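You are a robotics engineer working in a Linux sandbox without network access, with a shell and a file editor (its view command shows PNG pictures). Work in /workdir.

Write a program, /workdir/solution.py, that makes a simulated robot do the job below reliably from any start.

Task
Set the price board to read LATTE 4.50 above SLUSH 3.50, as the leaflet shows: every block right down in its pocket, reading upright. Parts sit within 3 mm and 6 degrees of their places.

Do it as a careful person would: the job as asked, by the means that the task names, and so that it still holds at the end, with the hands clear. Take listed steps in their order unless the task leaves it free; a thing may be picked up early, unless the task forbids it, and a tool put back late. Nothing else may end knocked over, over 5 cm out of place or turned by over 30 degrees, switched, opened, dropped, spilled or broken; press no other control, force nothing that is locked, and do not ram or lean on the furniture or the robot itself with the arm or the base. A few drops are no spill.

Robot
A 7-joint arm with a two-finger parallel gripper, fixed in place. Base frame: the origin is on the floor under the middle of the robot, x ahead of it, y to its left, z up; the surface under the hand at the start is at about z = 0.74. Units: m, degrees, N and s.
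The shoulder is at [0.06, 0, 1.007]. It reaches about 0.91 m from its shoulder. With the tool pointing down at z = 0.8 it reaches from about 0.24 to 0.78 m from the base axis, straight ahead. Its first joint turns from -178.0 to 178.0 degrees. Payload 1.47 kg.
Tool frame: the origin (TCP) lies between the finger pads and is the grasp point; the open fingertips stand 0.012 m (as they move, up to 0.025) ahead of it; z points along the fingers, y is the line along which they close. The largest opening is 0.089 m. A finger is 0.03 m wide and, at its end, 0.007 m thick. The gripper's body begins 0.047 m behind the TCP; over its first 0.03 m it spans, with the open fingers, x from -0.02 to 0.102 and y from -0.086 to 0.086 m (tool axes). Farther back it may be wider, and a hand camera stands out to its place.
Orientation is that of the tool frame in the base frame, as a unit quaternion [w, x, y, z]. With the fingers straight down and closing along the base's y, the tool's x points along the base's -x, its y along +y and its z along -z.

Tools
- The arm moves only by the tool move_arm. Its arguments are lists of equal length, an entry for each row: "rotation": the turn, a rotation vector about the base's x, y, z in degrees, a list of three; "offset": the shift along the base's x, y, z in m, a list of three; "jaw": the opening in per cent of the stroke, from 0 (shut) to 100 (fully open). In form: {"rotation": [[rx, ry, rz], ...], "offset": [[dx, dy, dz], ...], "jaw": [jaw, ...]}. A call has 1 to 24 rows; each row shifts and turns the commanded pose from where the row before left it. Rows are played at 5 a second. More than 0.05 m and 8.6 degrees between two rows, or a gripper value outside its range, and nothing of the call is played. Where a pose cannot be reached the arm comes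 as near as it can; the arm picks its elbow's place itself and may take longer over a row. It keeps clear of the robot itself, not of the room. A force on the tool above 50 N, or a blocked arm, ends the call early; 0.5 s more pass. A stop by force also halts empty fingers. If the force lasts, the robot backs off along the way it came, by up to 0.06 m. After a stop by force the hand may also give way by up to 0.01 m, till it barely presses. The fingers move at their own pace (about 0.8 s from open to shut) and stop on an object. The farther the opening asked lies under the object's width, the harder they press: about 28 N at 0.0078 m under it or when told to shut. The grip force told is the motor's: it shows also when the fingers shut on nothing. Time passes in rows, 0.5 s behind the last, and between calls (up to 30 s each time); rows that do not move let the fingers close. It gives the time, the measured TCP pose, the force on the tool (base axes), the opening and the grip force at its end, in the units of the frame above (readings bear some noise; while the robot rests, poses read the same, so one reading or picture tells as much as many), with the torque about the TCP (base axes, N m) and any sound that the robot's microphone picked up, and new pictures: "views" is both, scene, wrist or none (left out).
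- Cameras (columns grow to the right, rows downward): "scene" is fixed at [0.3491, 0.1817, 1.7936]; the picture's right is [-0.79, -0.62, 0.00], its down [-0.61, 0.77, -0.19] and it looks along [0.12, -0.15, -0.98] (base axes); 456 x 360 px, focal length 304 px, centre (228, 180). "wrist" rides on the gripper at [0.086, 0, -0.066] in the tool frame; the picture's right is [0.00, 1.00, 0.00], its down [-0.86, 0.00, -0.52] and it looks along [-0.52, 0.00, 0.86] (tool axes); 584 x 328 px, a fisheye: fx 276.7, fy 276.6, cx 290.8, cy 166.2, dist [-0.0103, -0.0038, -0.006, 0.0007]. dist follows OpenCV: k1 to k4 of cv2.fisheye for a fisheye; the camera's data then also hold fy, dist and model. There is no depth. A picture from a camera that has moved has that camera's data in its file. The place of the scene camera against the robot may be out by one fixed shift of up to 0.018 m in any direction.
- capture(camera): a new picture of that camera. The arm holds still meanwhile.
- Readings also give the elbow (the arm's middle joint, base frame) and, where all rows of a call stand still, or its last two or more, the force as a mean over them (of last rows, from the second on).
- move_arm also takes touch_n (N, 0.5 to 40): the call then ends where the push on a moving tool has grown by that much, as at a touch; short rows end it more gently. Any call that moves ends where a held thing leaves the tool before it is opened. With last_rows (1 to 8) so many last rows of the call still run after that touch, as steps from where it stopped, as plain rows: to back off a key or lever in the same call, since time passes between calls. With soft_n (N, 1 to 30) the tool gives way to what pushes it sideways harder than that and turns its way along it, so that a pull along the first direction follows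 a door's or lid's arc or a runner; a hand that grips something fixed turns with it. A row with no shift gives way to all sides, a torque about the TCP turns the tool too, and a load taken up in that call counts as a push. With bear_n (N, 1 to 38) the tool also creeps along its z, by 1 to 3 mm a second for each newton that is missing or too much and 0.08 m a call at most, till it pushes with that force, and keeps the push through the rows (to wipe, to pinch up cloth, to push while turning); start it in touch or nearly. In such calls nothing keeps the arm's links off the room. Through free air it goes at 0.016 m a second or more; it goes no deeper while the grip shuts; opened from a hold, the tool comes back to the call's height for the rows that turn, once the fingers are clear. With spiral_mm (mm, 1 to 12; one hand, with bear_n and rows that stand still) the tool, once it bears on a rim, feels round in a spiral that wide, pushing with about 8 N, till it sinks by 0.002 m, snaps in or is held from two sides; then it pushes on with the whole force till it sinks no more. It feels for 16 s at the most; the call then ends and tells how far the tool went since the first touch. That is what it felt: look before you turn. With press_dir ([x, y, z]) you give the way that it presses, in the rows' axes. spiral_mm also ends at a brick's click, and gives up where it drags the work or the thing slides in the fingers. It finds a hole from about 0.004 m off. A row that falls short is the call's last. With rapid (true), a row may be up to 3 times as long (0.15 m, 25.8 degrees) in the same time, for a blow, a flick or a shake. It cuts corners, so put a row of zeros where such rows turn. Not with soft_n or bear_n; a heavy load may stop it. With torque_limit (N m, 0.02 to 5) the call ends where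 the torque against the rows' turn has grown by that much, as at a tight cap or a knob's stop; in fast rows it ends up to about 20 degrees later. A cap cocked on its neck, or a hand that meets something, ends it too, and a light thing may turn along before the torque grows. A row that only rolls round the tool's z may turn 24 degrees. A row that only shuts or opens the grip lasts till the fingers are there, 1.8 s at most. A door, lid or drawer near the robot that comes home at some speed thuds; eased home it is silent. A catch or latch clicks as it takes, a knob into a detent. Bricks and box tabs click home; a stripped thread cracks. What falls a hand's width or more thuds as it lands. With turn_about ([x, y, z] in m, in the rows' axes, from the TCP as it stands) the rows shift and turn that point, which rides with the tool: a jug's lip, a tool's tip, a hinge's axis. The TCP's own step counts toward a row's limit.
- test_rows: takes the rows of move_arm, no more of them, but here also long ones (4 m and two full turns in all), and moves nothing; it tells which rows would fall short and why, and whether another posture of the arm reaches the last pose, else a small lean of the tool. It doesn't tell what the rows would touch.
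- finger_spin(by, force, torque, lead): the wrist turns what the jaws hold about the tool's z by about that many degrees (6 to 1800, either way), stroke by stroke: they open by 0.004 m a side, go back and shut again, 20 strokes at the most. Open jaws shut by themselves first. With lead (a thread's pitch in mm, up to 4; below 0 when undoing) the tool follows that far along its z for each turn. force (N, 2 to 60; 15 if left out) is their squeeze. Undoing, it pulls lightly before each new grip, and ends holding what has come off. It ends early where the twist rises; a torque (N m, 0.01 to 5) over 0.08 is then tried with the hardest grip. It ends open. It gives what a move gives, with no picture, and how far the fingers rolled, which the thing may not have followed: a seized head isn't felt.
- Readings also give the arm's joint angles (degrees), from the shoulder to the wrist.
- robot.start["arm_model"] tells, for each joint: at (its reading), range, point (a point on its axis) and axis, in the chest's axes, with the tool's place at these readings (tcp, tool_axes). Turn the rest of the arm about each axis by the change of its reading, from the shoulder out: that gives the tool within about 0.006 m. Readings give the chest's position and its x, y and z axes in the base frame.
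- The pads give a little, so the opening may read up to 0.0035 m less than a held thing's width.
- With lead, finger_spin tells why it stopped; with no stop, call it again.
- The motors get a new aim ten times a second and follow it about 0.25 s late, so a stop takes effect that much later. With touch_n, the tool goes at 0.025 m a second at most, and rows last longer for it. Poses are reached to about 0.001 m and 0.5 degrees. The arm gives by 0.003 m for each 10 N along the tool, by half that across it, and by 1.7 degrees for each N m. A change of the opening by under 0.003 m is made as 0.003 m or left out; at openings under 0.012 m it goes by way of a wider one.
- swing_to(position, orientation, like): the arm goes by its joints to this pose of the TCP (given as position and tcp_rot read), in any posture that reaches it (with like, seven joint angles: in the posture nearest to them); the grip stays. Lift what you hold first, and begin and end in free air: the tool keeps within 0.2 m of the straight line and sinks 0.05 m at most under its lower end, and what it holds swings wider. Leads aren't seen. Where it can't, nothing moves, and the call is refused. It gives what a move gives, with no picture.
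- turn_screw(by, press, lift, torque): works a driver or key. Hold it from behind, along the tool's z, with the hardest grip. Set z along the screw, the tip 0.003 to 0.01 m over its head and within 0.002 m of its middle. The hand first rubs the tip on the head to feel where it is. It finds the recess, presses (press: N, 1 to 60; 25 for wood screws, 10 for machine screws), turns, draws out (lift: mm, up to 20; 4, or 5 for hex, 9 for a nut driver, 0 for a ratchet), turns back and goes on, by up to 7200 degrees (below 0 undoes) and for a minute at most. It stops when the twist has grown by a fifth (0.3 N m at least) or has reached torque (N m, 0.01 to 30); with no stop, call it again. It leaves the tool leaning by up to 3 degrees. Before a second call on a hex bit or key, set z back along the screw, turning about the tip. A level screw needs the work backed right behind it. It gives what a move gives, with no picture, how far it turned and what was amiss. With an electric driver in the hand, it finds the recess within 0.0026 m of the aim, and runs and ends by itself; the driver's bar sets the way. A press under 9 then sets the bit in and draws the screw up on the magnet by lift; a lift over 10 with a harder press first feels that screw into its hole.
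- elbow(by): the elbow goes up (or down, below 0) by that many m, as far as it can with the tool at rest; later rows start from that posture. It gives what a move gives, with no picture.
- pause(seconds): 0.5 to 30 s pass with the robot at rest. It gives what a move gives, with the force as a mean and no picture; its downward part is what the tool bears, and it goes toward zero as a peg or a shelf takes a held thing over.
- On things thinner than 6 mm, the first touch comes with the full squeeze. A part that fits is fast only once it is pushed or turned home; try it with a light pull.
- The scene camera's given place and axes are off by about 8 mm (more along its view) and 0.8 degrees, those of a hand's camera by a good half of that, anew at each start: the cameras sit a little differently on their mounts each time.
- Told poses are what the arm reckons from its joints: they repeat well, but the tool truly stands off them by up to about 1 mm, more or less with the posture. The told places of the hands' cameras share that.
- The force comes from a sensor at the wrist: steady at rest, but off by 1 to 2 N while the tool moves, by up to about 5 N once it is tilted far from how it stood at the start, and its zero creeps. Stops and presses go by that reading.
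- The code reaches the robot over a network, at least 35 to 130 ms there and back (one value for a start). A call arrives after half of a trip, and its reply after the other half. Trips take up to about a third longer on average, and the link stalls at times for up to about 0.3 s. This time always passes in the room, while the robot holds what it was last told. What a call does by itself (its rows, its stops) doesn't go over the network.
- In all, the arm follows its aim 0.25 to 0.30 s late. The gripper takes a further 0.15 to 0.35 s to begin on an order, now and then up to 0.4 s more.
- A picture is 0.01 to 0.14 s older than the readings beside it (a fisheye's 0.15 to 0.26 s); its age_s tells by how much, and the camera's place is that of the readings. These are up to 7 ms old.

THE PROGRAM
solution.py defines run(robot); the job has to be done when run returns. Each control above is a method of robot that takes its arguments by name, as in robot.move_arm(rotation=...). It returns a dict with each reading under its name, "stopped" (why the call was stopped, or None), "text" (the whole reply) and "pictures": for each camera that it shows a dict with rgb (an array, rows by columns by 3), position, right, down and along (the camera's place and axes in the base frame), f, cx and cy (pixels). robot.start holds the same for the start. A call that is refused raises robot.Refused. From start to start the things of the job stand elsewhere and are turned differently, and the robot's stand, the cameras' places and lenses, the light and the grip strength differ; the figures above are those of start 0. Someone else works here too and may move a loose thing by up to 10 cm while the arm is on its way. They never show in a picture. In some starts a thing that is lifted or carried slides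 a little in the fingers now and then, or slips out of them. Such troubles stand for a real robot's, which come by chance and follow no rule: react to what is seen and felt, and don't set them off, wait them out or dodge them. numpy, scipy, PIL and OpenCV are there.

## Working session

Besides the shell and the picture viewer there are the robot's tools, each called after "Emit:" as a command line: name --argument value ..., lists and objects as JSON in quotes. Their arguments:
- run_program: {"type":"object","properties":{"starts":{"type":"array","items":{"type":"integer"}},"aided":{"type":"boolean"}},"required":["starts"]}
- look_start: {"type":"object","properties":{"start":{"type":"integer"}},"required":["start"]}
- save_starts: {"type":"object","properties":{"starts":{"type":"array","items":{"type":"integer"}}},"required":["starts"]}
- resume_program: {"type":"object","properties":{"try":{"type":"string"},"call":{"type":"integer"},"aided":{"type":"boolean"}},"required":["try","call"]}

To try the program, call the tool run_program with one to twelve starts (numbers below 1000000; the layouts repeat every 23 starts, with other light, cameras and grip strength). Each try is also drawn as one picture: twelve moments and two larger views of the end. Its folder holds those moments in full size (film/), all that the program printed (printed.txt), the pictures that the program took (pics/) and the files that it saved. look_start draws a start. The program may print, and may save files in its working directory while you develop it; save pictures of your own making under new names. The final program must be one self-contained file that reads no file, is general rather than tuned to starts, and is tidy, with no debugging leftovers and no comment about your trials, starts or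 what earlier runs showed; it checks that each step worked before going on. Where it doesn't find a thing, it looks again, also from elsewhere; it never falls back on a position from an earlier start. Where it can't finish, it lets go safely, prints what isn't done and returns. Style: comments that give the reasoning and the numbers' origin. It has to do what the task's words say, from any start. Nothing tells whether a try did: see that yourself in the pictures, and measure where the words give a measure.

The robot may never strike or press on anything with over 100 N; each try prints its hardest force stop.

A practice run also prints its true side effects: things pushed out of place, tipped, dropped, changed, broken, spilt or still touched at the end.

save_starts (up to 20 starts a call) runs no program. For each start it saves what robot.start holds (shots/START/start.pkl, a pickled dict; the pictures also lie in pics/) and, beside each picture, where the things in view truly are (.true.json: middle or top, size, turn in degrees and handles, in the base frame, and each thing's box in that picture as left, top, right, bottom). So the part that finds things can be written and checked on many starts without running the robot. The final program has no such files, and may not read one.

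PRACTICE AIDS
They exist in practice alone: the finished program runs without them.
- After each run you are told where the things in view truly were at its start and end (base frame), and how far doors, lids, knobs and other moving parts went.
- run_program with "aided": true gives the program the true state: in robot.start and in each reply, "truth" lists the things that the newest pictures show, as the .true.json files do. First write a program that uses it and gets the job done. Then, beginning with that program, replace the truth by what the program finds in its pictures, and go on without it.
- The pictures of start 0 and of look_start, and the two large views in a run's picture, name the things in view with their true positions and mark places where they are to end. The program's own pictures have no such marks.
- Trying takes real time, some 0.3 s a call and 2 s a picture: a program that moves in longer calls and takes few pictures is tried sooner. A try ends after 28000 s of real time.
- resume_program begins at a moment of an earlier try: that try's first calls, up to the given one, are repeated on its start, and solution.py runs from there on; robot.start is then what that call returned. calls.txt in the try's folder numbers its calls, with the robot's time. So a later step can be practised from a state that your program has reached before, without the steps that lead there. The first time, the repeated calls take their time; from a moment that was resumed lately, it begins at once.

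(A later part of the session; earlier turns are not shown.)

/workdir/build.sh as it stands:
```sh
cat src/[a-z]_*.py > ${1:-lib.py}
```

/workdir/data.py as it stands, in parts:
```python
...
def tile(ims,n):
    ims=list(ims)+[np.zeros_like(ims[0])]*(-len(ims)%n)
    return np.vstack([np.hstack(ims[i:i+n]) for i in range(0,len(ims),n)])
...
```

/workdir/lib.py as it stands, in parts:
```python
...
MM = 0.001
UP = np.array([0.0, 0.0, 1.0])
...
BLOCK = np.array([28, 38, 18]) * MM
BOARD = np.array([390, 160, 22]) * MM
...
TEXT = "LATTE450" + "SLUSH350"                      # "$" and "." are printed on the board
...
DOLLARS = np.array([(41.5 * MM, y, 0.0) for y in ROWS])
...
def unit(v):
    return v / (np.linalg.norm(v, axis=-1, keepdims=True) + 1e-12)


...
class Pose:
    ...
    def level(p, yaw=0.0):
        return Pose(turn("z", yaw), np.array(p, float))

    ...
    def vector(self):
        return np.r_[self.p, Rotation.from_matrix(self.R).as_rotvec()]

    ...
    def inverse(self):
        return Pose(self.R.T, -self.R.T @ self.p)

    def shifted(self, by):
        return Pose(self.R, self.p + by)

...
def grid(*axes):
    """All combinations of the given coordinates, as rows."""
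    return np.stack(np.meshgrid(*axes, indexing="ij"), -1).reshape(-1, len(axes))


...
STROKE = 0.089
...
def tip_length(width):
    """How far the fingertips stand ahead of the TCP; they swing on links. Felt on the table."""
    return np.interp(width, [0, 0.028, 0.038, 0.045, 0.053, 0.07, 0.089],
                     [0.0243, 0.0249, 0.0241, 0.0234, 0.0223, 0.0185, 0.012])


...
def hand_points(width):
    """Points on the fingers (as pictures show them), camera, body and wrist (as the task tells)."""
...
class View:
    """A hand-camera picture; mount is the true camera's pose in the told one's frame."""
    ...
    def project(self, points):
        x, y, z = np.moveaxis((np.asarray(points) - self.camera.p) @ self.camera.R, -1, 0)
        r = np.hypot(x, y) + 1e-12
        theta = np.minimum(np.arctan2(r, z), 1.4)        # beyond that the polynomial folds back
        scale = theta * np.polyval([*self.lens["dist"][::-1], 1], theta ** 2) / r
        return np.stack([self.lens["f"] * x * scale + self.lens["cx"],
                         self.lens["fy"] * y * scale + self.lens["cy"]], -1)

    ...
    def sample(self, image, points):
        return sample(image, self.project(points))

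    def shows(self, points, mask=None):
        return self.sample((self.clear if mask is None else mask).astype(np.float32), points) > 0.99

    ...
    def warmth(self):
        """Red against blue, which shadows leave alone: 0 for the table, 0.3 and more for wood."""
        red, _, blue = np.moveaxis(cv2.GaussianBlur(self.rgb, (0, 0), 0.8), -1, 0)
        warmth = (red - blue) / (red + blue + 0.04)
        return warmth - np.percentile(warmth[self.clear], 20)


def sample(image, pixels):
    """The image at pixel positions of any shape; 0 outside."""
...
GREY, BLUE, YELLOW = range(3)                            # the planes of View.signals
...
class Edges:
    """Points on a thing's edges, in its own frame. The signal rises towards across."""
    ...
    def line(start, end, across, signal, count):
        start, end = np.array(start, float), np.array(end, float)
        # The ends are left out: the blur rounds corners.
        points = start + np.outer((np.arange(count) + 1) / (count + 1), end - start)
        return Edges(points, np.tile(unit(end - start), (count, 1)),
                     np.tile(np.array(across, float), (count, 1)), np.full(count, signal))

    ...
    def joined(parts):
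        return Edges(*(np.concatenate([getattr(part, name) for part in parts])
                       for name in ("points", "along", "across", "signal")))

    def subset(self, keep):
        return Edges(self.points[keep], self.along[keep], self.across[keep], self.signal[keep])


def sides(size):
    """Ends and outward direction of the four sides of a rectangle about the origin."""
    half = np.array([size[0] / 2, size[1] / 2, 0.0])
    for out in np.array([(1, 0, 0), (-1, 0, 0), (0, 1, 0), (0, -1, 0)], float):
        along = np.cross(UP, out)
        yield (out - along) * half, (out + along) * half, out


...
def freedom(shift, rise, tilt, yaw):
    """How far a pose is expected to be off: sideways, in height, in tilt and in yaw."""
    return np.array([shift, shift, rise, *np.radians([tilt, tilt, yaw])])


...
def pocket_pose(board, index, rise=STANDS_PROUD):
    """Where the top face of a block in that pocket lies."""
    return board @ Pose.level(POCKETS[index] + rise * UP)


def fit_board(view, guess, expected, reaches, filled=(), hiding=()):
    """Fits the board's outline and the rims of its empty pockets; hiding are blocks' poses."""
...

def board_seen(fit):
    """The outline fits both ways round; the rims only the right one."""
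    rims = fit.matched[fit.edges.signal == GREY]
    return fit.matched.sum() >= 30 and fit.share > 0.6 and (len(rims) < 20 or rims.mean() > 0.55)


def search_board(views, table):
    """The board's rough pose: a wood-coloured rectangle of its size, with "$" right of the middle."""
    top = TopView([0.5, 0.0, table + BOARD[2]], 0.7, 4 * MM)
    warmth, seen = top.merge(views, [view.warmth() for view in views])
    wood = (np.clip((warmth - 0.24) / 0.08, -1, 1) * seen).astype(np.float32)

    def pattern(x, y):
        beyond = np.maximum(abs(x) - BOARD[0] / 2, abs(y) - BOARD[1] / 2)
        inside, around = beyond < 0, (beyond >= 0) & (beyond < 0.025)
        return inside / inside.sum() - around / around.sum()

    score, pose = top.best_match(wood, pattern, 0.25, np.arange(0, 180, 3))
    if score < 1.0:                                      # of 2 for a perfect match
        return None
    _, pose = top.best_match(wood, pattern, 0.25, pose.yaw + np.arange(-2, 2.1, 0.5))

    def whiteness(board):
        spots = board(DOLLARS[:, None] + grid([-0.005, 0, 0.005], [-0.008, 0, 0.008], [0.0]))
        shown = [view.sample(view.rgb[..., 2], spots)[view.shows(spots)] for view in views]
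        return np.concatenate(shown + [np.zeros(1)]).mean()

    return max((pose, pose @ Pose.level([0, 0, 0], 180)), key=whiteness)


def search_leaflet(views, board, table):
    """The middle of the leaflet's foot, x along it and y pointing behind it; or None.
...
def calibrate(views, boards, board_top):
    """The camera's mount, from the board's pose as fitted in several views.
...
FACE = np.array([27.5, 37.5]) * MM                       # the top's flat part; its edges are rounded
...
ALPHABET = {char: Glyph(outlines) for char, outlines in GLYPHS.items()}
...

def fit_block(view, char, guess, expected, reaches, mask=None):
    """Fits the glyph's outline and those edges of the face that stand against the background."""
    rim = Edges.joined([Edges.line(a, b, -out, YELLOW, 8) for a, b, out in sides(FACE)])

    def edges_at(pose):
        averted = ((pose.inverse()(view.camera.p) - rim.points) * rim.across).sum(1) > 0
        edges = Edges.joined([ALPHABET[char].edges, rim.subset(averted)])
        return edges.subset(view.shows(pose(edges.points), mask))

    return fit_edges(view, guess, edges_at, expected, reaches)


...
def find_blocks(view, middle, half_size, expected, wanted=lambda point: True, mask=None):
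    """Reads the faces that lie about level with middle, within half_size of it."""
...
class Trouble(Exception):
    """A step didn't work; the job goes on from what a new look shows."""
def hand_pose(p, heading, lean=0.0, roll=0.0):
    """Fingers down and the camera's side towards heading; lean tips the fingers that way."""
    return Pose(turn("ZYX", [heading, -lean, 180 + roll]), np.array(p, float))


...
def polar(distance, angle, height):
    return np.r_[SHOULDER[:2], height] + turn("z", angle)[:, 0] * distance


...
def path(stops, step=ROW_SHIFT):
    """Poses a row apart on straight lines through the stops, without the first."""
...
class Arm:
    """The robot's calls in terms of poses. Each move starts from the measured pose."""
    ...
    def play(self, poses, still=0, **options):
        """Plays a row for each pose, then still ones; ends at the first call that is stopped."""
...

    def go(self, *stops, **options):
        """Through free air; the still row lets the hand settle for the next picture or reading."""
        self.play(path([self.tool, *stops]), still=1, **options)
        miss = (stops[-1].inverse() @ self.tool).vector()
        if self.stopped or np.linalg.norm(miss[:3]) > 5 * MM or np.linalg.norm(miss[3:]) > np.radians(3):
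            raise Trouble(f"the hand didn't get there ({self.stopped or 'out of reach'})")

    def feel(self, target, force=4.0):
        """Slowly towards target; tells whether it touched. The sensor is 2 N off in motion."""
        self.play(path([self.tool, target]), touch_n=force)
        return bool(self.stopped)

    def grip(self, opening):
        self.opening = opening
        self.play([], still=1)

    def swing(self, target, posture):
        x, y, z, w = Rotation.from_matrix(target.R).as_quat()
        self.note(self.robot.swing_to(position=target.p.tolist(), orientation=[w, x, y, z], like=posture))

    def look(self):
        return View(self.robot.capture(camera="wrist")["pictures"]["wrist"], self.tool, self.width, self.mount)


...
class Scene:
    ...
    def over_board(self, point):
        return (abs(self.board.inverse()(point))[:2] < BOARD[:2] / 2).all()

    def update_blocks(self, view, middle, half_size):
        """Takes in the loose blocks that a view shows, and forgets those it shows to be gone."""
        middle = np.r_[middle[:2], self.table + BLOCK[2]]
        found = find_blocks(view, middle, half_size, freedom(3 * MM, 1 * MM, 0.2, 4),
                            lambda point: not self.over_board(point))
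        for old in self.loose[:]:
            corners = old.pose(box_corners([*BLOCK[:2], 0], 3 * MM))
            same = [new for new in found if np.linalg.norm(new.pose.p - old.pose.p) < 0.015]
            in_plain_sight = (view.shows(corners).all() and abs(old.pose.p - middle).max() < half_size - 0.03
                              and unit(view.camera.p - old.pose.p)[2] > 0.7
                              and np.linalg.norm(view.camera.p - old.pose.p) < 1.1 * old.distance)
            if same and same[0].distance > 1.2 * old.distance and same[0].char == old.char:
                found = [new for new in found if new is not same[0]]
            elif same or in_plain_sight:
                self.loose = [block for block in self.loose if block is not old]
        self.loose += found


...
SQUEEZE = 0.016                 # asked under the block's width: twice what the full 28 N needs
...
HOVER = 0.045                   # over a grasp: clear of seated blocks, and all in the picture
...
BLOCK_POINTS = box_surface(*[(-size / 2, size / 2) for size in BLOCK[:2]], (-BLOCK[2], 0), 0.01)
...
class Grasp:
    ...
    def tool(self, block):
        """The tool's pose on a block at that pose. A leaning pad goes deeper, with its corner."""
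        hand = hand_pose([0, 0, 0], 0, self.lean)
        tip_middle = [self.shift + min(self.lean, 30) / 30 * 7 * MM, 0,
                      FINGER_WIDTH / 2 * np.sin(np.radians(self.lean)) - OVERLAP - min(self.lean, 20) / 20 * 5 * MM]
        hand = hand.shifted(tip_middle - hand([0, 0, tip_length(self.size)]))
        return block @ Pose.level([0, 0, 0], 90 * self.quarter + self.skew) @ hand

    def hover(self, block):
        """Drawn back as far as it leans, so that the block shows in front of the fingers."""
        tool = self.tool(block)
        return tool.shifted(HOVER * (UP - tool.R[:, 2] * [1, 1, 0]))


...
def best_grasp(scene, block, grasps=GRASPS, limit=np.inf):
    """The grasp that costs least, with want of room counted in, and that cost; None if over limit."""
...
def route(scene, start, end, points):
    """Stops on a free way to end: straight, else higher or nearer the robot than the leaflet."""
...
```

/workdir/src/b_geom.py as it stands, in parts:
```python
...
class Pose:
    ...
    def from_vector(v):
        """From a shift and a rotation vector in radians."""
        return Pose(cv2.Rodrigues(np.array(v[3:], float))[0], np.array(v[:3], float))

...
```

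```bash
cd /workdir && python - <<'E'
p='src/f_blocks.py'; s=open(p).read()
s=s.replace('''def fit_block(view, char, guess, expected, reaches, mask=None):
    """Fits the glyph's outline and those edges of the face that stand against the background."""
    rim = Edges.joined([Edges.line(a, b, -out, YELLOW, 8) for a, b, out in sides(FACE)])

    def edges_at(pose):
        averted = ((pose.inverse()(view.camera.p) - rim.points) * rim.across).sum(1) > 0
        edges = Edges.joined([ALPHABET[char].edges, rim.subset(averted)])
''','''def fit_block(view, char, guess, expected, reaches, mask=None, aloft=False):
    """Fits the glyph's outline and those edges of the face that stand against the background.

    Aloft, the block's lower edges are free of shadow and are fitted too.
    """
    rim = Edges.joined([Edges.line(a, b, -out, YELLOW, 8) for a, b, out in sides(FACE)])
    foot = Edges(rim.points - BLOCK[2] * UP, rim.along, np.tile(UP, (len(rim.points), 1)), rim.signal)

    def edges_at(pose):
        facing = (unit(rim.points - pose.inverse()(view.camera.p)) * rim.across).sum(1)
        edges = Edges.joined([ALPHABET[char].edges, rim.subset(facing < 0), foot.subset((facing > 0.2) & aloft)])
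''')
open(p,'w').write(s)
E
cat > src/j_job.py <<'E'

# ---------------------------------------------------------------------------- the job
class Job:
    def __init__(self, robot):
        self.arm, self.scene = Arm(robot), Scene()

    def move(self, target, held=None):
        """By a free way; held is the pose in the tool of a block that comes along."""
        points = hand_points(round(max(self.arm.width, self.arm.opening), 3))
        if held:
            points = np.vstack([points, held(BLOCK_POINTS)])
        self.arm.go(*route(self.scene, self.arm.tool, target, points))

    def rise(self, by):
        self.arm.go(self.arm.tool.shifted(by * UP))

    # ---------------------------------------------------------------- getting to know it
    def survey(self):
        views = []
        for distance, lean, bearings in ((0.42, 25, (45, 5, -35)), (0.58, 42, (-30, 5, 40))):
            for angle in bearings:
                self.arm.go(hand_pose(polar(distance, angle, self.scene.table + 0.23), angle, lean))
                views.append(self.arm.look())
        return views

    def get_ready(self):
        arm, scene = self.arm, self.scene
        arm.swing(hand_pose([0.45, 0.05, 1.0], 0), posture=[0, 0, 0, 100, 0, 80, 0])
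        views = self.survey()
        scene.board = search_board(views, scene.table)
        scene.leaflet = search_leaflet(views, scene.board, scene.table)
        top = self.feel_board()
        scene.table = top - BOARD[2]
        scene.board = scene.board.shifted((top - scene.board.p[2]) * UP)
        arm.opening = STROKE
        close, boards = [], []
        for heading, lean, height in ((0, 0, 0.1), (80, 0, 0.12), (0, 30, 0.12), (-80, 25, 0.09), (-80, 0, 0.12)):
            self.move(hand_pose(scene.board.p + [-0.02, 0, height], heading, lean))
            view = arm.look()
            fit = fit_board(view, scene.board, freedom(6 * MM, 5 * MM, 0.6, 1), (10, 7, 4, 3, 2, 2))
            if board_seen(fit):
                close.append(view)
                boards.append(fit.pose)
        arm.mount, scene.board, misfits = calibrate(close, boards, top)
        for view in views:
            view.camera = view.told @ arm.mount
            scene.update_blocks(view, view.camera.p, 0.36)
        scene.leaflet = search_leaflet(views, scene.board, scene.table)
        self.misfits = misfits

    def feel_board(self):
        """The height of the board's top, from a touch with shut fingers between the two "$"."""
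        spot = self.scene.board(DOLLARS.mean(0))
        self.arm.opening = 0.0
        self.move(hand_pose(spot + (tip_length(0) + 0.025) * UP, 0))
        if not self.arm.feel(self.arm.tool.shifted(-0.04 * UP)):
            raise Trouble("the board wasn't felt")
        top = self.arm.tool.p[2] - tip_length(0)
        self.rise(0.04)
        return top

    # -------------------------------------------------------------------- taking a block
    def pocket_for(self, char):
        free = [index for index, wanted in enumerate(TEXT) if wanted == char and index not in self.scene.filled]
        return free[0] if free else None

    def choose(self):
        choice, limit = None, np.inf
        for block in self.scene.loose:
            if self.pocket_for(block.char) is not None:
                grasp, limit = best_grasp(self.scene, block, limit=limit)
                choice = (block, grasp) if grasp else choice
        return choice

    def take(self, block, grasp):
        """Gives the block's pose in the tool."""
        arm, scene = self.arm, self.scene
        arm.opening = grasp.opening
        self.move(grasp.hover(block.pose))
        scene.update_blocks(arm.look(), block.pose.p, 0.15)
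        block = min(scene.loose, key=lambda other: np.linalg.norm(other.pose.p - block.pose.p))
        if arm.feel(grasp.tool(block.pose)):
            raise Trouble("the fingers met something")
        arm.grip(grasp.size - SQUEEZE)
        if abs(arm.width - grasp.size) > 3.5 * MM:
            raise Trouble("the fingers didn't get the block")
        scene.loose = [other for other in scene.loose if other is not block]
        held = arm.tool.inverse() @ block.pose
        held.p[1] = 0
        self.rise(HOVER)
        return held

E
cat > logproxy.py <<'E'

# ======================= development only
import pickle
LOG = []
class Proxy:
    def __init__(s, robot):
        s._r = robot; s.start = robot.start; s.Refused = robot.Refused; s.tag = ''; s.truth = []
        LOG.append(('start', 'start', {}, robot.start))
    def __getattr__(s, name):
        f = getattr(s._r, name)
        def call(**k):
            d = f(**k)
            import sys
            fr = sys._getframe(1); names = []
            while fr and len(names) < 6:
                names.append(fr.f_code.co_name); fr = fr.f_back
            LOG.append((s.tag + '/' + '<'.join(names), name, k, d))
            s.truth = d.get('truth') or s.truth
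            s.last = d
            return d
        return call
def mm(v, n=1): return ' '.join('%.*f' % (n, x * 1e3) for x in np.atleast_1d(v))
def pv(p): v = p.vector(); return '[%s|%s]' % (mm(v[:3], 2), ' '.join('%.1f' % x for x in np.degrees(v[3:])))
E
cat > exp1.py <<'E'
def run(robot):
    robot = Proxy(robot); job = Job(robot); arm, scene = job.arm, job.scene
    try:
        job.get_ready()
        print('ready', len(LOG), pv(arm.mount), np.round(job.misfits, 1), mm(scene.table), len(scene.loose), ''.join(sorted(b.char for b in scene.loose)), scene.leaflet and pv(scene.leaflet))
        EXP = [((0,0,0), dict(bear_n=18)), ((0,0,0), dict(bear_n=18, soft_n=2)), ((0,0,0), dict(bear_n=18, spiral_mm=3)),
               ((1.5,0,0), dict(bear_n=18, spiral_mm=3)), ((0,1.5,0), dict(bear_n=18, spiral_mm=3)), ((0,0,0), dict(bear_n=6)),
               ((.7,0,0), dict(bear_n=18)), ((0,.7,0), dict(bear_n=18))]
        for off, opt in EXP:
            block, grasp = job.choose()
            if not grasp.sets: break
            index = job.pocket_for(block.char); char = block.char
            robot.tag = '%d' % index
            held = job.take(block, grasp); h0 = held
            job.move(pocket_pose(scene.board, index, 0.055) @ held.inverse(), held)
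            print(char, index, off, opt, 'call', len(LOG))
            for gap in (0.004, None):
                view = arm.look()
                f = fit_block(view, char, arm.tool @ h0, freedom(2*MM, 2*MM, .5, .5), (5, 3, 2, 2), aloft=True)
                held = arm.tool.inverse() @ f.pose
                b = fit_board(view, scene.board, freedom(2*MM, .7*MM, .15, .5), (6, 4, 2, 2), scene.filled, [f.pose])
                print('  held', pv(h0.inverse() @ held), '%.2f' % f.share, 'board', pv(pocket_pose(scene.board, index).inverse() @ pocket_pose(b.pose, index)), '%.2f' % b.share)
                scene.board = b.pose
                goal = lambda rise: pocket_pose(scene.board, index, rise) @ Pose.level([off[0]*MM, off[1]*MM, 0], off[2]) @ held.inverse()
                if gap: arm.go(goal(BLOCK[2] + gap))
            def st(tag): print('  ', tag, pv(pocket_pose(scene.board, index).inverse() @ arm.tool @ held), arm.force, (arm.stopped or '')[:150], 't', robot.last['t'])
            st('near')
            arm.go(goal(BLOCK[2] + 0.002)); st('near2')
            arm.feel(goal(BLOCK[2] - 0.004)); st('feel')
            arm.play([], still=6, **opt); st('bear')
            view = arm.look()
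            f = fit_block(view, char, arm.tool @ held, freedom(2*MM, 3*MM, 1, 1), (6, 3, 2, 2))
            b = fit_board(view, scene.board, freedom(2*MM, .7*MM, .15, .5), (6, 4, 2, 2), scene.filled, [f.pose])
            print('   seen', pv(pocket_pose(b.pose, index).inverse() @ f.pose), 'slid', pv((arm.tool @ held).inverse() @ f.pose), 'boardmoved', pv(pocket_pose(scene.board, index).inverse() @ pocket_pose(b.pose, index)))
            arm.grip(0.048); st('open')
            job.rise(0.025); arm.grip(0.012)
            seat = pocket_pose(scene.board, index)
            hp = lambda h: hand_pose(seat.p + (tip_length(.012) + h) * UP, arm.tool.yaw)
            def s2(tag): print('  ', tag, mm(arm.tool.p - hp(0).p), arm.force, (arm.stopped or '')[:100])
            arm.go(hp(.01)); arm.feel(hp(-.003)); s2('touch')
            arm.play([], still=8, bear_n=30, **({'soft_n': 2} if 'soft_n' in opt else {})); s2('press')
            arm.go(hp(.01)); arm.feel(hp(-.003)); s2('touch')
            arm.opening = .053; arm.go(hp(.035))
            view = arm.look()
            f = fit_block(view, char, seat, freedom(2*MM, 3*MM, 1, 1), (6, 3, 2, 2))
            b = fit_board(view, scene.board, freedom(2*MM, .7*MM, .15, .5), (6, 4, 2, 2), scene.filled, [f.pose])
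            print('   end', pv(pocket_pose(b.pose, index).inverse() @ f.pose), '%.2f' % f.share, 'boardmoved', pv(seat.inverse() @ pocket_pose(b.pose, index)))
            scene.board = b.pose; scene.filled.add(index)
    finally:
        pickle.dump(LOG, open('log.pkl', 'wb'))
E
sh build.sh && cat lib.py logproxy.py exp1.py > solution.py && python -c "import solution"
```

```text
(no output)
```

Emit:
run_program --starts '[0]' --aided true

```text
start 0: the program crashed; ended at 53 s after 35 calls; force stops 0; side effects: price block is still touched; picture: runs/008_start0/film.png
truly, at the start (base frame, m): price board middle [0.597, 0.089, 0.751], turned -90.0 degrees; letter block middle [0.747, 0.346, 0.749], turned -116.0 degrees; letter block middle [0.525, -0.15, 0.749], turned -114.0 degrees; letter block middle [0.728, -0.229, 0.749], turned 143.0 degrees; letter block middle [0.612, -0.257, 0.749], turned -86.0 degrees; letter block middle [0.64, 0.356, 0.749], turned -72.0 degrees; number block middle [0.595, -0.173, 0.749], turned -86.0 degrees; number block middle [0.752, 0.162, 0.749], turned 151.0 degrees; number block middle [0.715, 0.414, 0.749], turned 141.0 degrees; letter block middle [0.396, -0.145, 0.749], turned -46.0 degrees; letter block middle [0.646, 0.426, 0.749], turned -93.0 degrees; letter block middle [0.748, -0.078, 0.749], turned -11.0 degrees; letter block middle [0.475, 0.366, 0.749], turned -84.0 degrees; letter block middle [0.665, -0.162, 0.749], turned -138.0 degrees; number block middle [0.754, 0.226, 0.749], turned 140.0 degrees; number block middle [0.467, 0.221, 0.749], turned 32.0 degrees
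truly, at the end (base frame, m): price board middle [0.597, 0.089, 0.751], turned -90.0 degrees; letter block middle [0.747, 0.346, 0.749], turned -116.0 degrees; letter block middle [0.525, -0.15, 0.749], turned -114.0 degrees; letter block middle [0.728, -0.229, 0.749], turned 143.0 degrees; letter block middle [0.612, -0.257, 0.749], turned -86.0 degrees; letter block middle [0.64, 0.356, 0.749], turned -72.0 degrees; number block middle [0.595, -0.173, 0.749], turned -86.0 degrees; number block middle [0.752, 0.162, 0.749], turned 151.0 degrees; number block middle [0.715, 0.414, 0.749], turned 141.0 degrees; letter block middle [0.646, 0.426, 0.749], turned -93.0 degrees; letter block middle [0.748, -0.078, 0.749], turned -11.0 degrees; letter block middle [0.475, 0.366, 0.749], turned -84.0 degrees; letter block middle [0.665, -0.162, 0.749], turned -138.0 degrees; number block middle [0.754, 0.226, 0.749], turned 140.0 degrees; number block middle [0.639, -0.035, 0.774], turned -89.0 degrees; number block middle [0.745, -0.003, 0.749], turned -68.0 degrees
ready 27 [4.82 -4.25 -3.91|0.2 -0.0 0.1] [2.3 0.8 1.2 1.1] 739.8 16 003455AEHLLSSTTU [828.00 28.00 739.80|0.0 0.0 -88.0]
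5 6 (0, 0, 0) {'bear_n': 18} call 33
  held [-0.01 -0.38 0.78|0.3 -0.1 0.3] 0.89 board [-0.02 -0.40 -0.43|0.1 0.0 -0.0] 0.97
  held [0.23 -0.43 0.77|0.2 -0.9 0.3] 0.98 board [-0.37 -0.19 -0.45|0.0 0.0 -0.1] 0.96
Traceback (most recent call last):
  File "solution.py", line 1060, in run
    st('near')
    ~~^^^^^^^^
  File "solution.py", line 1059, in st
    def st(tag): print('  ', tag, pv(pocket_pose(scene.board, index).inverse() @ arm.tool @ held), arm.force, (arm.stopped or '')[:150], 't', robot.last['t'])
                                                                                                                                              ~~~~~~~~~~^^^^^
KeyError: 't'
```

```bash
cd /workdir && sed -i "s/robot.last\['t'\]/robot.last.get('t')/" exp1.py && cat lib.py logproxy.py exp1.py > solution.py
```

```text
(no output)
```

Emit:
run_program --starts '[0]'

```text
start 0: the program crashed; ended at 60 s after 41 calls; force stops 0; side effects: none; picture: runs/009_start0/film.png
truly, at the start (base frame, m): price board middle [0.597, 0.089, 0.751], turned -90.0 degrees; letter block middle [0.747, 0.346, 0.749], turned -116.0 degrees; letter block middle [0.525, -0.15, 0.749], turned -114.0 degrees; letter block middle [0.728, -0.229, 0.749], turned 143.0 degrees; letter block middle [0.612, -0.257, 0.749], turned -86.0 degrees; letter block middle [0.64, 0.356, 0.749], turned -72.0 degrees; number block middle [0.595, -0.173, 0.749], turned -86.0 degrees; number block middle [0.752, 0.162, 0.749], turned 151.0 degrees; number block middle [0.715, 0.414, 0.749], turned 141.0 degrees; letter block middle [0.396, -0.145, 0.749], turned -46.0 degrees; letter block middle [0.646, 0.426, 0.749], turned -93.0 degrees; letter block middle [0.748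, -0.078, 0.749], turned -11.0 degrees; letter block middle [0.475, 0.366, 0.749], turned -84.0 degrees; letter block middle [0.665, -0.162, 0.749], turned -138.0 degrees; number block middle [0.754, 0.226, 0.749], turned 140.0 degrees; number block middle [0.467, 0.221, 0.749], turned 32.0 degrees
truly, at the end (base frame, m): price board middle [0.597, 0.089, 0.751], turned -90.0 degrees; letter block middle [0.747, 0.346, 0.749], turned -116.0 degrees; letter block middle [0.525, -0.15, 0.749], turned -114.0 degrees; letter block middle [0.728, -0.229, 0.749], turned 143.0 degrees; letter block middle [0.612, -0.257, 0.749], turned -86.0 degrees; letter block middle [0.64, 0.356, 0.749], turned -72.0 degrees; number block middle [0.595, -0.173, 0.749], turned -86.0 degrees; number block middle [0.752, 0.162, 0.749], turned 151.0 degrees; number block middle [0.715, 0.414, 0.749], turned 141.0 degrees; letter block middle [0.396, -0.145, 0.749], turned -46.0 degrees; letter block middle [0.646, 0.426, 0.749], turned -93.0 degrees; letter block middle [0.748, -0.078, 0.749], turned -11.0 degrees; letter block middle [0.475, 0.366, 0.749], turned -84.0 degrees; letter block middle [0.665, -0.162, 0.749], turned -138.0 degrees; number block middle [0.754, 0.226, 0.749], turned 140.0 degrees; number block middle [0.64, -0.035, 0.764], turned -90.0 degrees
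ready 27 [4.69 -3.50 -3.94|0.2 -0.0 0.3] [1.2 0.6 1.2 1.1] 739.7 15 00355AEHLLSSTTU [828.00 28.00 739.70|0.0 0.0 -88.0]
5 6 (0, 0, 0) {'bear_n': 18} call 33
  held [-0.30 0.02 0.32|0.2 -0.3 0.2] 0.89 board [-0.20 1.23 0.22|0.0 0.1 -0.1] 0.97
  held [-0.24 -0.11 0.28|0.2 -0.8 0.2] 0.94 board [-0.04 -0.57 0.45|0.0 -0.0 0.1] 0.98
   near [0.30 -0.42 10.08|-0.1 -0.7 -0.0] [ 0.3  0.2 -0.2]  t None
   near2 [0.51 0.42 9.39|0.1 0.4 -0.0] [ 0.1  0.  -0.1]  t 53.7
   feel [-0.56 -0.07 4.28|-0.3 -0.0 0.1] [ 0.  -0.1  0.6] stopped in row 1: the force on the tool changed by as much as was asked; the commanded pose now lies on the row's line, as far along as the tool got t 55.0
   bear [-0.65 0.43 -0.62|-0.3 -0.0 -0.0] [-10.2   0.7  18.7]  t 56.7
   seen [-1.15 0.48 -0.28|-0.1 0.1 0.2] slid [-0.70 -0.00 -0.27|0.1 0.1 0.2] boardmoved [-0.20 -0.05 -0.61|-0.0 -0.0 -0.0]
   open [-0.77 -0.49 -0.81|-0.3 0.0 -0.0] [-0.1  0.1  0.1]  t 58.9
Traceback (most recent call last):
  File "solution.py", line 1069, in run
    job.rise(0.025); arm.grip(0.012)
    ~~~~~~~~^^^^^^^
  File "solution.py", line 933, in rise
    self.arm.go(self.arm.tool.shifted(by * UP))
    ~~~~~~~~~~~^^^^^^^^^^^^^^^^^^^^^^^^^^^^^^^^
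  File "solution.py", line 737, in go
    raise Trouble(f"the hand didn't get there ({self.stopped or 'out of reach'})")
<run_path>.Trouble: the hand didn't get there (out of reach)
```

```bash
cd /workdir && cat runs/009_start0/printed.txt | cut -c1-260 | head -120
```

```text
ready 27 [4.69 -3.50 -3.94|0.2 -0.0 0.3] [1.2 0.6 1.2 1.1] 739.7 15 00355AEHLLSSTTU [828.00 28.00 739.70|0.0 0.0 -88.0]
5 6 (0, 0, 0) {'bear_n': 18} call 33
  held [-0.30 0.02 0.32|0.2 -0.3 0.2] 0.89 board [-0.20 1.23 0.22|0.0 0.1 -0.1] 0.97
  held [-0.24 -0.11 0.28|0.2 -0.8 0.2] 0.94 board [-0.04 -0.57 0.45|0.0 -0.0 0.1] 0.98
   near [0.30 -0.42 10.08|-0.1 -0.7 -0.0] [ 0.3  0.2 -0.2]  t None
   near2 [0.51 0.42 9.39|0.1 0.4 -0.0] [ 0.1  0.  -0.1]  t 53.7
   feel [-0.56 -0.07 4.28|-0.3 -0.0 0.1] [ 0.  -0.1  0.6] stopped in row 1: the force on the tool changed by as much as was asked; the commanded pose now lies on the row's line, as far along as the tool got t 55.0
   bear [-0.65 0.43 -0.62|-0.3 -0.0 -0.0] [-10.2   0.7  18.7]  t 56.7
   seen [-1.15 0.48 -0.28|-0.1 0.1 0.2] slid [-0.70 -0.00 -0.27|0.1 0.1 0.2] boardmoved [-0.20 -0.05 -0.61|-0.0 -0.0 -0.0]
   open [-0.77 -0.49 -0.81|-0.3 0.0 -0.0] [-0.1  0.1  0.1]  t 58.9
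Traceback (most recent call last):
  File "solution.py", line 1069, in run
    job.rise(0.025); arm.grip(0.012)
    ~~~~~~~~^^^^^^^
  File "solution.py", line 933, in rise
    self.arm.go(self.arm.tool.shifted(by * UP))
    ~~~~~~~~~~~^^^^^^^^^^^^^^^^^^^^^^^^^^^^^^^^
  File "solution.py", line 737, in go
    raise Trouble(f"the hand didn't get there ({self.stopped or 'out of reach'})")
<run_path>.Trouble: the hand didn't get there (out of reach)
```

```bash
cd /workdir && cat > data.py <<'E'
import pickle,glob,numpy as np,cv2,sys
from lib import *
I=Pose.level([0,0,0])
def mm(v, n=1): return ' '.join('%.*f' % (n, x * 1e3) for x in np.atleast_1d(v))
def pv(p): v = p.vector(); return '[%s|%s]' % (mm(v[:3], 2), ' '.join('%.1f' % x for x in np.degrees(v[3:])))
def tool_of(d):
    w,x,y,z=d['tcp_rot']; return Pose(Rotation.from_quat([x,y,z,w]).as_matrix(),np.array(d['position']))
def mk(d,mount=I): return View(d['pictures']['wrist'],tool_of(d),d['width'],mount)
def load(run): return [(t,d) for t,d in pickle.load(open(run+'/log.pkl','rb')) if 'wrist' in d.get('pictures',{})]
def rawlog(run): return pickle.load(open(glob.glob('runs/%s*'%run)[0]+'/log.pkl','rb'))
def pics(run,mount=I):
    "(call, tag, view) of each captured picture"
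    out=[]
    for i,(tag,name,k,d) in enumerate(rawlog(run)):
        if 'position' in d: last=d
        if 'wrist' in d.get('pictures',{}) and i: out.append((i,tag,View(d['pictures']['wrist'],tool_of(last),last['width'],mount)))
    return out
def save(n,im):
    if im.dtype!=np.uint8: im=(np.clip(im,0,1)*255).astype(np.uint8)
    cv2.imwrite('v/'+n+'.png',im[...,::-1] if im.ndim==3 else im)
def tile(ims,n):
    ims=list(ims)+[np.zeros_like(ims[0])]*(-len(ims)%n)
    return np.vstack([np.hstack(ims[i:i+n]) for i in range(0,len(ims),n)])
def draw(v,fits=(),k=2,gamma=.7):
    im=cv2.resize((v.rgb**gamma*255).astype(np.uint8),None,fx=k,fy=k,interpolation=cv2.INTER_CUBIC)
    cs,_=cv2.findContours(v.clear.astype(np.uint8),cv2.RETR_LIST,cv2.CHAIN_APPROX_NONE)
    cv2.drawContours(im,[c*k for c in cs],-1,(0,255,255),1)
    for f in fits:
        for p,m in zip(v.project(f.pose(f.edges.points)),f.matched):
            cv2.circle(im,tuple(np.round(((p+.5)*k-.5)*16).astype(int)),16,(0,255,0) if m else (255,0,255),-1,cv2.LINE_AA,4)
    return im
E
cat > trk.py <<'E'
from data import *
L=rawlog(sys.argv[1]); a,b=int(sys.argv[2]),int(sys.argv[3]); c=None
for i,(tag,name,k,d) in enumerate(L):
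    if 'position' not in d: continue
    t=tool_of(d)
    if name!='move_arm': c=t; continue
    for r,o in zip(k['rotation'],k['offset']): c=Pose(Rotation.from_rotvec(r,degrees=True).as_matrix()@c.R,c.p+o)
    if a<=i<=b: print(i,tag[:24],mm(np.sum(k['offset'],0)),'| at',mm(t.p),'| err',mm(t.p-c.p),np.round(Rotation.from_matrix(t.R@c.R.T).as_rotvec(degrees=True),1),d['force'],'S' if d['stopped'] else '',d['joint angles'])
    if d['stopped']: c=Pose(c.R,np.r_[c.p[:2],t.p[2]])
E
python trk.py 009 0 50; python -c "
from data import *
L=rawlog('009'); print(L[39][3]['text'][-600:]); print(L[3][3].keys(), L[3][3]['text'])
P=pics('009'); save('a',tile([draw(v,k=1) for i,t,v in P[:9]],3))"
```

```text
2 /play<go<survey<get_read -93.2 247.6 -30.0 | at 356.7 298.3 969.5 | err -0.3 1.3 -0.5 [ 0.2 -0.1 -0.4] [-0.1, -0.2, -0.1]  [29.6, -26.2, 15.9, 150.2, 13.0, 30.4, -8.9]
4 /play<go<survey<get_read 121.7 -261.7 0.5 | at 478.5 35.4 970.3 | err -0.2 0.1 -0.2 [ 0.1 -0.1 -0. ] [-0.1, 0.0, -0.2]  [2.3, -25.4, 2.4, 150.2, 2.8, 30.4, -2.7]
6 /play<go<survey<get_read -74.5 -276.3 -0.3 | at 403.3 -239.7 971.0 | err -0.9 1.3 0.8 [-0.2 -0.4 -0.1] [0.0, 0.3, -0.1]  [-25.8, -26.2, -9.2, 150.6, -8.2, 30.2, 6.2]
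8 /play<go<survey<get_read 159.0 -50.3 -1.0 | at 563.2 -291.0 969.6 | err -0.0 0.3 0.4 [ 0.1  0.  -0.3] [-0.1, 0.0, 0.0]  [-20.1, 3.0, -9.7, 133.2, 1.8, 2.4, -1.2]
10 /play<go<survey<get_read 74.6 341.6 0.4 | at 637.9 52.0 969.8 | err 0.1 1.8 0.2 [ 0.1 -0.4 -0. ] [-0.2, 0.3, 0.1]  [-3.0, 2.8, 8.0, 134.1, -1.4, 0.6, 0.8]
12 /play<go<survey<get_read -133.6 320.8 0.2 | at 504.0 372.4 970.5 | err -0.2 1.3 0.7 [ 0.1 -0.2 -0. ] [-0.1, 0.2, 0.0]  [14.5, 2.8, 24.4, 133.6, -8.4, 2.1, 6.8]
14 /play<go<move<feel_board 96.4 -317.8 -159.2 | at 600.4 53.5 810.9 | err -0.2 0.3 0.3 [-0.1 -0.2  0.1] [0.2, 0.1, -0.1]  [-1.0, 25.6, 7.2, 110.4, -4.6, 44.4, 8.7]
15 /play<feel<feel_board<ge 0.0 0.0 -40.0 | at 601.0 53.9 786.0 | err 0.4 0.7 15.4 [-0.1 -0.2  0.2] [0.0, 0.0, 0.3] S [-0.6, 28.3, 6.8, 110.8, -5.1, 41.1, 9.1]
16 /play<go<rise<feel_board 0.0 0.0 40.0 | at 600.8 54.2 825.9 | err 0.2 1.0 -0.1 [-0.1 -0.4  0.2] [0.0, 0.1, 0.0]  [-0.9, 24.0, 7.3, 109.9, -4.3, 46.3, 8.5]
17 /play<go<move<get_ready< -28.8 41.8 35.8 | at 571.7 96.0 862.4 | err -0.1 1.0 0.6 [-0.  -0.4 -0.2] [0.0, 0.1, -0.2]  [2.1, 16.8, 9.0, 114.0, -3.3, 49.4, 13.4]
19 /play<go<move<get_ready< 0.3 0.0 19.3 | at 571.5 95.8 881.8 | err -0.6 0.8 0.7 [ 0.4 -0.2 -0.3] [0.0, -0.1, -0.1]  [-7.1, 15.7, 19.0, 112.8, -6.3, 52.5, -64.9]
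21 /play<go<move<get_ready< 0.5 0.2 -0.1 | at 572.0 95.9 881.8 | err -0.6 0.7 0.8 [-0.1 -0.2 -0.3] [0.2, 0.0, -0.2]  [5.6, 4.4, 2.7, 139.0, -31.7, 8.4, 38.6]
23 /play<go<move<get_ready< 0.0 0.1 -30.1 | at 571.2 96.0 851.7 | err -1.4 0.7 0.8 [-0.3 -0.2 -0.2] [0.1, 0.1, -0.1]  [20.6, 20.7, -1.0, 111.4, -29.9, 56.0, 118.3]
25 /play<go<move<get_ready< 0.8 0.0 30.0 | at 573.1 95.9 882.0 | err -0.3 0.6 1.1 [-0.3 -0.2 -0. ] [0.0, 0.0, -0.3]  [7.0, 15.1, 3.8, 112.5, -1.1, 52.3, 91.1]
27 6/play<go<move<take<run< -106.5 127.0 -65.0 | at 466.1 223.5 817.3 | err -0.8 1.2 1.4 [ 0.  -0.3 -0.2] [0.2, -0.2, 0.1]  [7.7, 12.9, 21.4, 129.1, -7.9, 39.1, 3.1]
29 6/play<feel<take<run<<mo -0.2 -3.0 -44.9 | at 465.9 220.8 772.4 | err -0.7 1.5 1.4 [ 0. -0. -0.] [0.0, 0.0, 0.0]  [8.5, 19.1, 19.5, 130.0, -11.4, 32.7, 4.1]
30 6/play<grip<take<run<<mo 0.0 0.0 0.0 | at 466.0 220.8 772.7 | err -0.6 1.5 1.7 [ 0. -0. -0.] [-0.1, 0.1, 0.3]  [8.5, 19.1, 19.6, 130.0, -11.4, 32.7, 4.1]
31 6/play<go<rise<take<run< 0.0 0.0 45.0 | at 465.9 220.1 817.3 | err -0.7 0.8 1.3 [ 0. -0. -0.] [0.2, 0.2, -0.3]  [6.9, 12.8, 21.6, 129.3, -7.1, 39.2, 1.0]
32 6/play<go<move<run<<modu 173.0 -255.4 14.3 | at 639.8 -34.4 830.9 | err 0.2 1.8 0.6 [-0.4 -0.1 -0.3] [0.0, 0.2, -0.4]  [0.4, 29.7, -4.4, 99.9, 2.6, 50.4, 85.1]
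34 6/play<go<run<<module><_ 0.3 -1.2 -32.4 | at 639.3 -35.7 798.1 | err -0.7 1.6 0.2 [-0.6 -0.  -0.2] [0.3, 0.2, -0.2]  [-0.2, 32.9, -4.0, 100.7, 3.6, 46.6, 84.2]
36 6/play<go<run<<module><_ 0.4 0.1 -1.1 | at 640.1 -36.2 797.4 | err -0.3 1.0 0.6 [-0.2 -0.1 -0.2] [0.1, 0.0, -0.1]  [-1.0, 33.1, -3.5, 100.5, 4.6, 46.6, 83.1]
37 6/play<feel<run<<module> -0.4 0.6 -6.4 | at 639.7 -35.0 792.3 | err -0.3 1.6 1.9 [-0.3  0.2 -0.1] [0.0, -0.1, 0.6] S [-0.6, 33.7, -3.7, 100.4, 4.3, 46.4, 83.5]
38 6/play<run<<module><_run 0.0 0.0 0.0 | at 640.2 -34.9 787.4 | err 0.2 1.7 -4.9 [-0.3  0.2 -0.2] [-10.2, 0.7, 18.7]  [-0.5, 34.4, -3.7, 100.2, 4.3, 45.9, 83.5]
40 6/play<grip<run<<module> 0.0 0.0 0.0 | at 639.3 -34.8 787.2 | err -0.7 1.8 -5.1 [-0.2  0.3 -0.2] [-0.1, 0.1, 0.1]  [-0.5, 34.2, -3.7, 100.5, 4.4, 45.8, 83.4]
41 6/play<go<rise<run<<modu 0.0 0.0 25.0 | at 639.2 -34.7 802.2 | err -0.8 1.9 -15.1 [-0.2  0.3 -0.2] [0.1, 0.1, 0.0]  [-0.3, 32.6, -3.9, 100.3, 4.3, 47.6, 83.5]
taken
dict_keys(['stopped', 'text', 'taken', 'pictures']) taken
```

View /workdir/v/a.png

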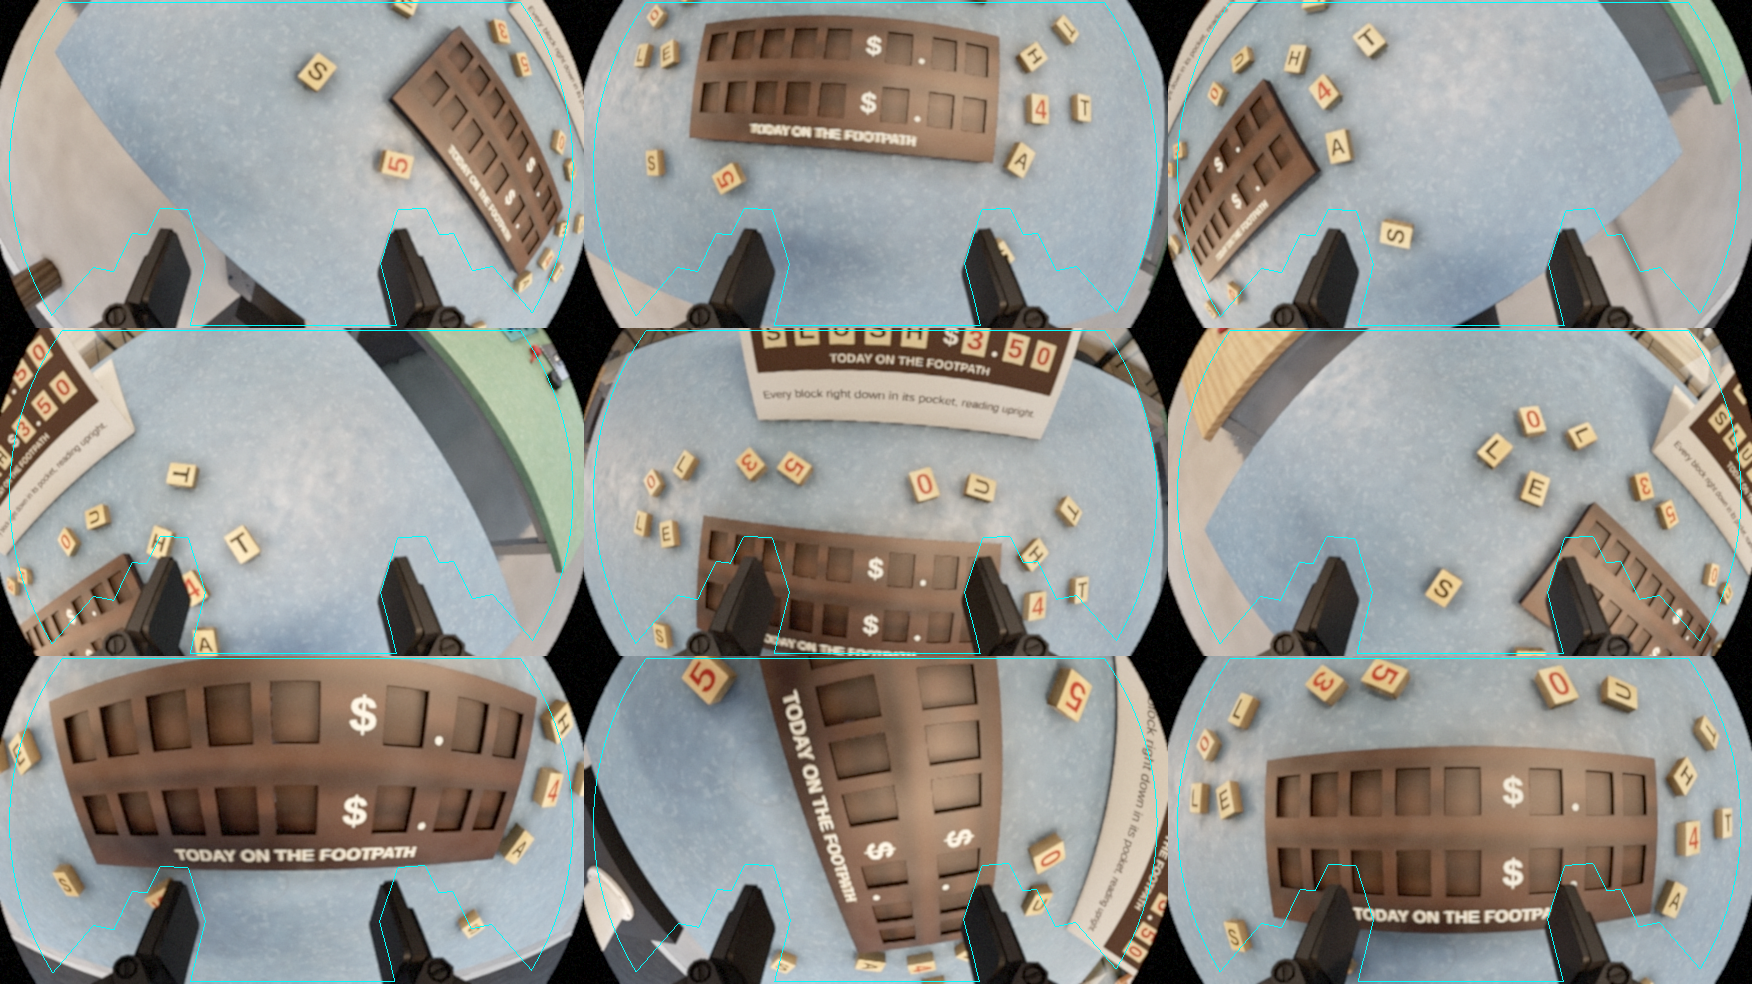

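```bash
cd /workdir && cat > t7.py <<'E'
from data import *
m=Pose.from_vector([.00469,-.0035,-.00394,.0035,0,.005])
P=pics('009',m); s=Scene(); s.board=Pose.level([.597,.089,.762],-90)
for i,t,v in P[:6]:
    f=find_blocks(v,np.r_[v.camera.p[:2],.758],.36,freedom(3*MM,MM,.2,4),lambda p:not s.over_board(p))
    print(i,' '.join('%s%.3f/%.1f@%.2f'%(b.char,b.likeness,b.lead,b.distance) for b in f))
P=pics('009'); b=search_board([v for i,t,v in P[:6]],.74); print(pv(b))
ims=[]
for i,t,v in P[6:11]:
    f=fit_board(v,b,freedom(6*MM,5*MM,.6,1),(10,7,4,3,2,2)); print(i,f.share,pv(f.pose)); ims.append(draw(v,[f],k=1))
save('a',tile(ims,3))
E
python t7.py
```

```text
3 50.990/98.3@0.34 S0.993/8.5@0.32
5 50.985/64.9@0.37 S0.956/1.7@0.46 A0.978/46.5@0.36 40.985/67.7@0.38 T0.983/60.6@0.44
7 S0.988/4.5@0.34 A0.984/62.2@0.35 40.987/79.5@0.36 T0.990/102.3@0.35 H0.979/47.8@0.40
9 T0.995/204.3@0.33 T0.993/135.6@0.36 U0.983/60.5@0.43
11 T0.983/60.0@0.45 E0.962/26.1@0.45 H0.981/52.9@0.39 T0.988/86.1@0.43 00.993/144.9@0.34 L0.982/55.9@0.45 U0.993/145.8@0.36 50.990/102.9@0.36 30.990/100.9@0.38
13 S0.989/5.2@0.33 E0.993/135.9@0.35 L0.989/90.0@0.35 00.992/128.4@0.38 L0.991/114.3@0.39 30.983/60.1@0.43
[592.00 96.00 762.00|0.0 0.0 -89.5]
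18 0.9826771653543307 [591.57 93.30 759.86|0.0 0.4 -89.8]
20 0.4462616822429907 [591.32 96.55 764.41|-1.6 -1.4 -89.4]
22 0.9848484848484849 [592.28 92.86 758.03|-0.2 0.3 -89.7]
24 0.9745762711864406 [600.69 94.51 758.49|-0.1 0.2 -89.7]
26 0.9652777777777778 [600.84 94.84 760.55|0.1 0.2 -89.9]
```

```bash
cd /workdir && python - <<'E'
p='src/e_board.py'; s=open(p).read()
a=s.index('def board_seen'); b=s.index('def search_board')
s=s[:a]+'''def track_board(view, guess, expected, filled=(), hiding=()):
    """The board's pose if it is within about 15 mm of the guess, else None."""
    for shift in sorted(grid([0, 1, -1], [0, 1, -1], [0]) * 8 * MM, key=np.linalg.norm):
        fit = fit_board(view, guess.shifted(shift), expected, (8, 6, 4, 2, 2), filled, hiding)
        # A true fit matches 90 % of the edges and more, one that is off along one axis about half.
        if fit.share > 0.75 and fit.matched.sum() >= 25:
            return fit.pose
    return None


'''+s[b:]
open(p,'w').write(s)
p='src/j_job.py'; s=open(p).read()
s=s.replace('''            fit = fit_board(view, scene.board, freedom(6 * MM, 5 * MM, 0.6, 1), (10, 7, 4, 3, 2, 2))
            if board_seen(fit):
                close.append(view)
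                boards.append(fit.pose)
''','''            board = track_board(view, scene.board, freedom(6 * MM, 5 * MM, 0.6, 1))
            if board:
                close.append(view)
                boards.append(board)
''')
open(p,'w').write(s)
p='src/h_scene.py'; s=open(p).read()
a=s.index('        for old in self.loose[:]:'); b=s.index('            if same and same[0]')
s=s[:a]+'''        warmth = view.warmth()
        for old in self.loose[:]:
            face = old.pose(grid([-0.008, 0, 0.008], [-0.012, 0, 0.012], [0.0]))
            same = [new for new in found if np.linalg.norm(new.pose.p - old.pose.p) < 0.015]
            gone = view.shows(face).all() and view.sample(warmth, face).max() < 0.12
'''+s[b:].replace('elif same or in_plain_sight','elif same or gone')
open(p,'w').write(s)
p='src/g_arm.py'; s=open(p).read()
a=s.index('    def go(self'); b=s.index('    def feel')
s=s[:a]+'''    def go(self, *stops):
        """Through free air; the still row lets the hand settle for the next picture or reading."""
        # After a push the commanded pose lies deeper than the hand; a second move makes up for it.
        for way in (stops, stops[-1:]):
            self.play(path([self.tool, *way]), still=1)
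            miss = (stops[-1].inverse() @ self.tool).vector()
            if self.stopped:
                raise Trouble(self.stopped)
            if np.linalg.norm(miss[:3]) < 2.5 * MM and np.linalg.norm(miss[3:]) < np.radians(2):
                return
        raise Trouble("a pose is out of reach")

'''+s[b:]
open(p,'w').write(s)
E
sh build.sh && cat lib.py logproxy.py exp1.py > solution.py && python -c "import solution"
```

```text
(no output)
```

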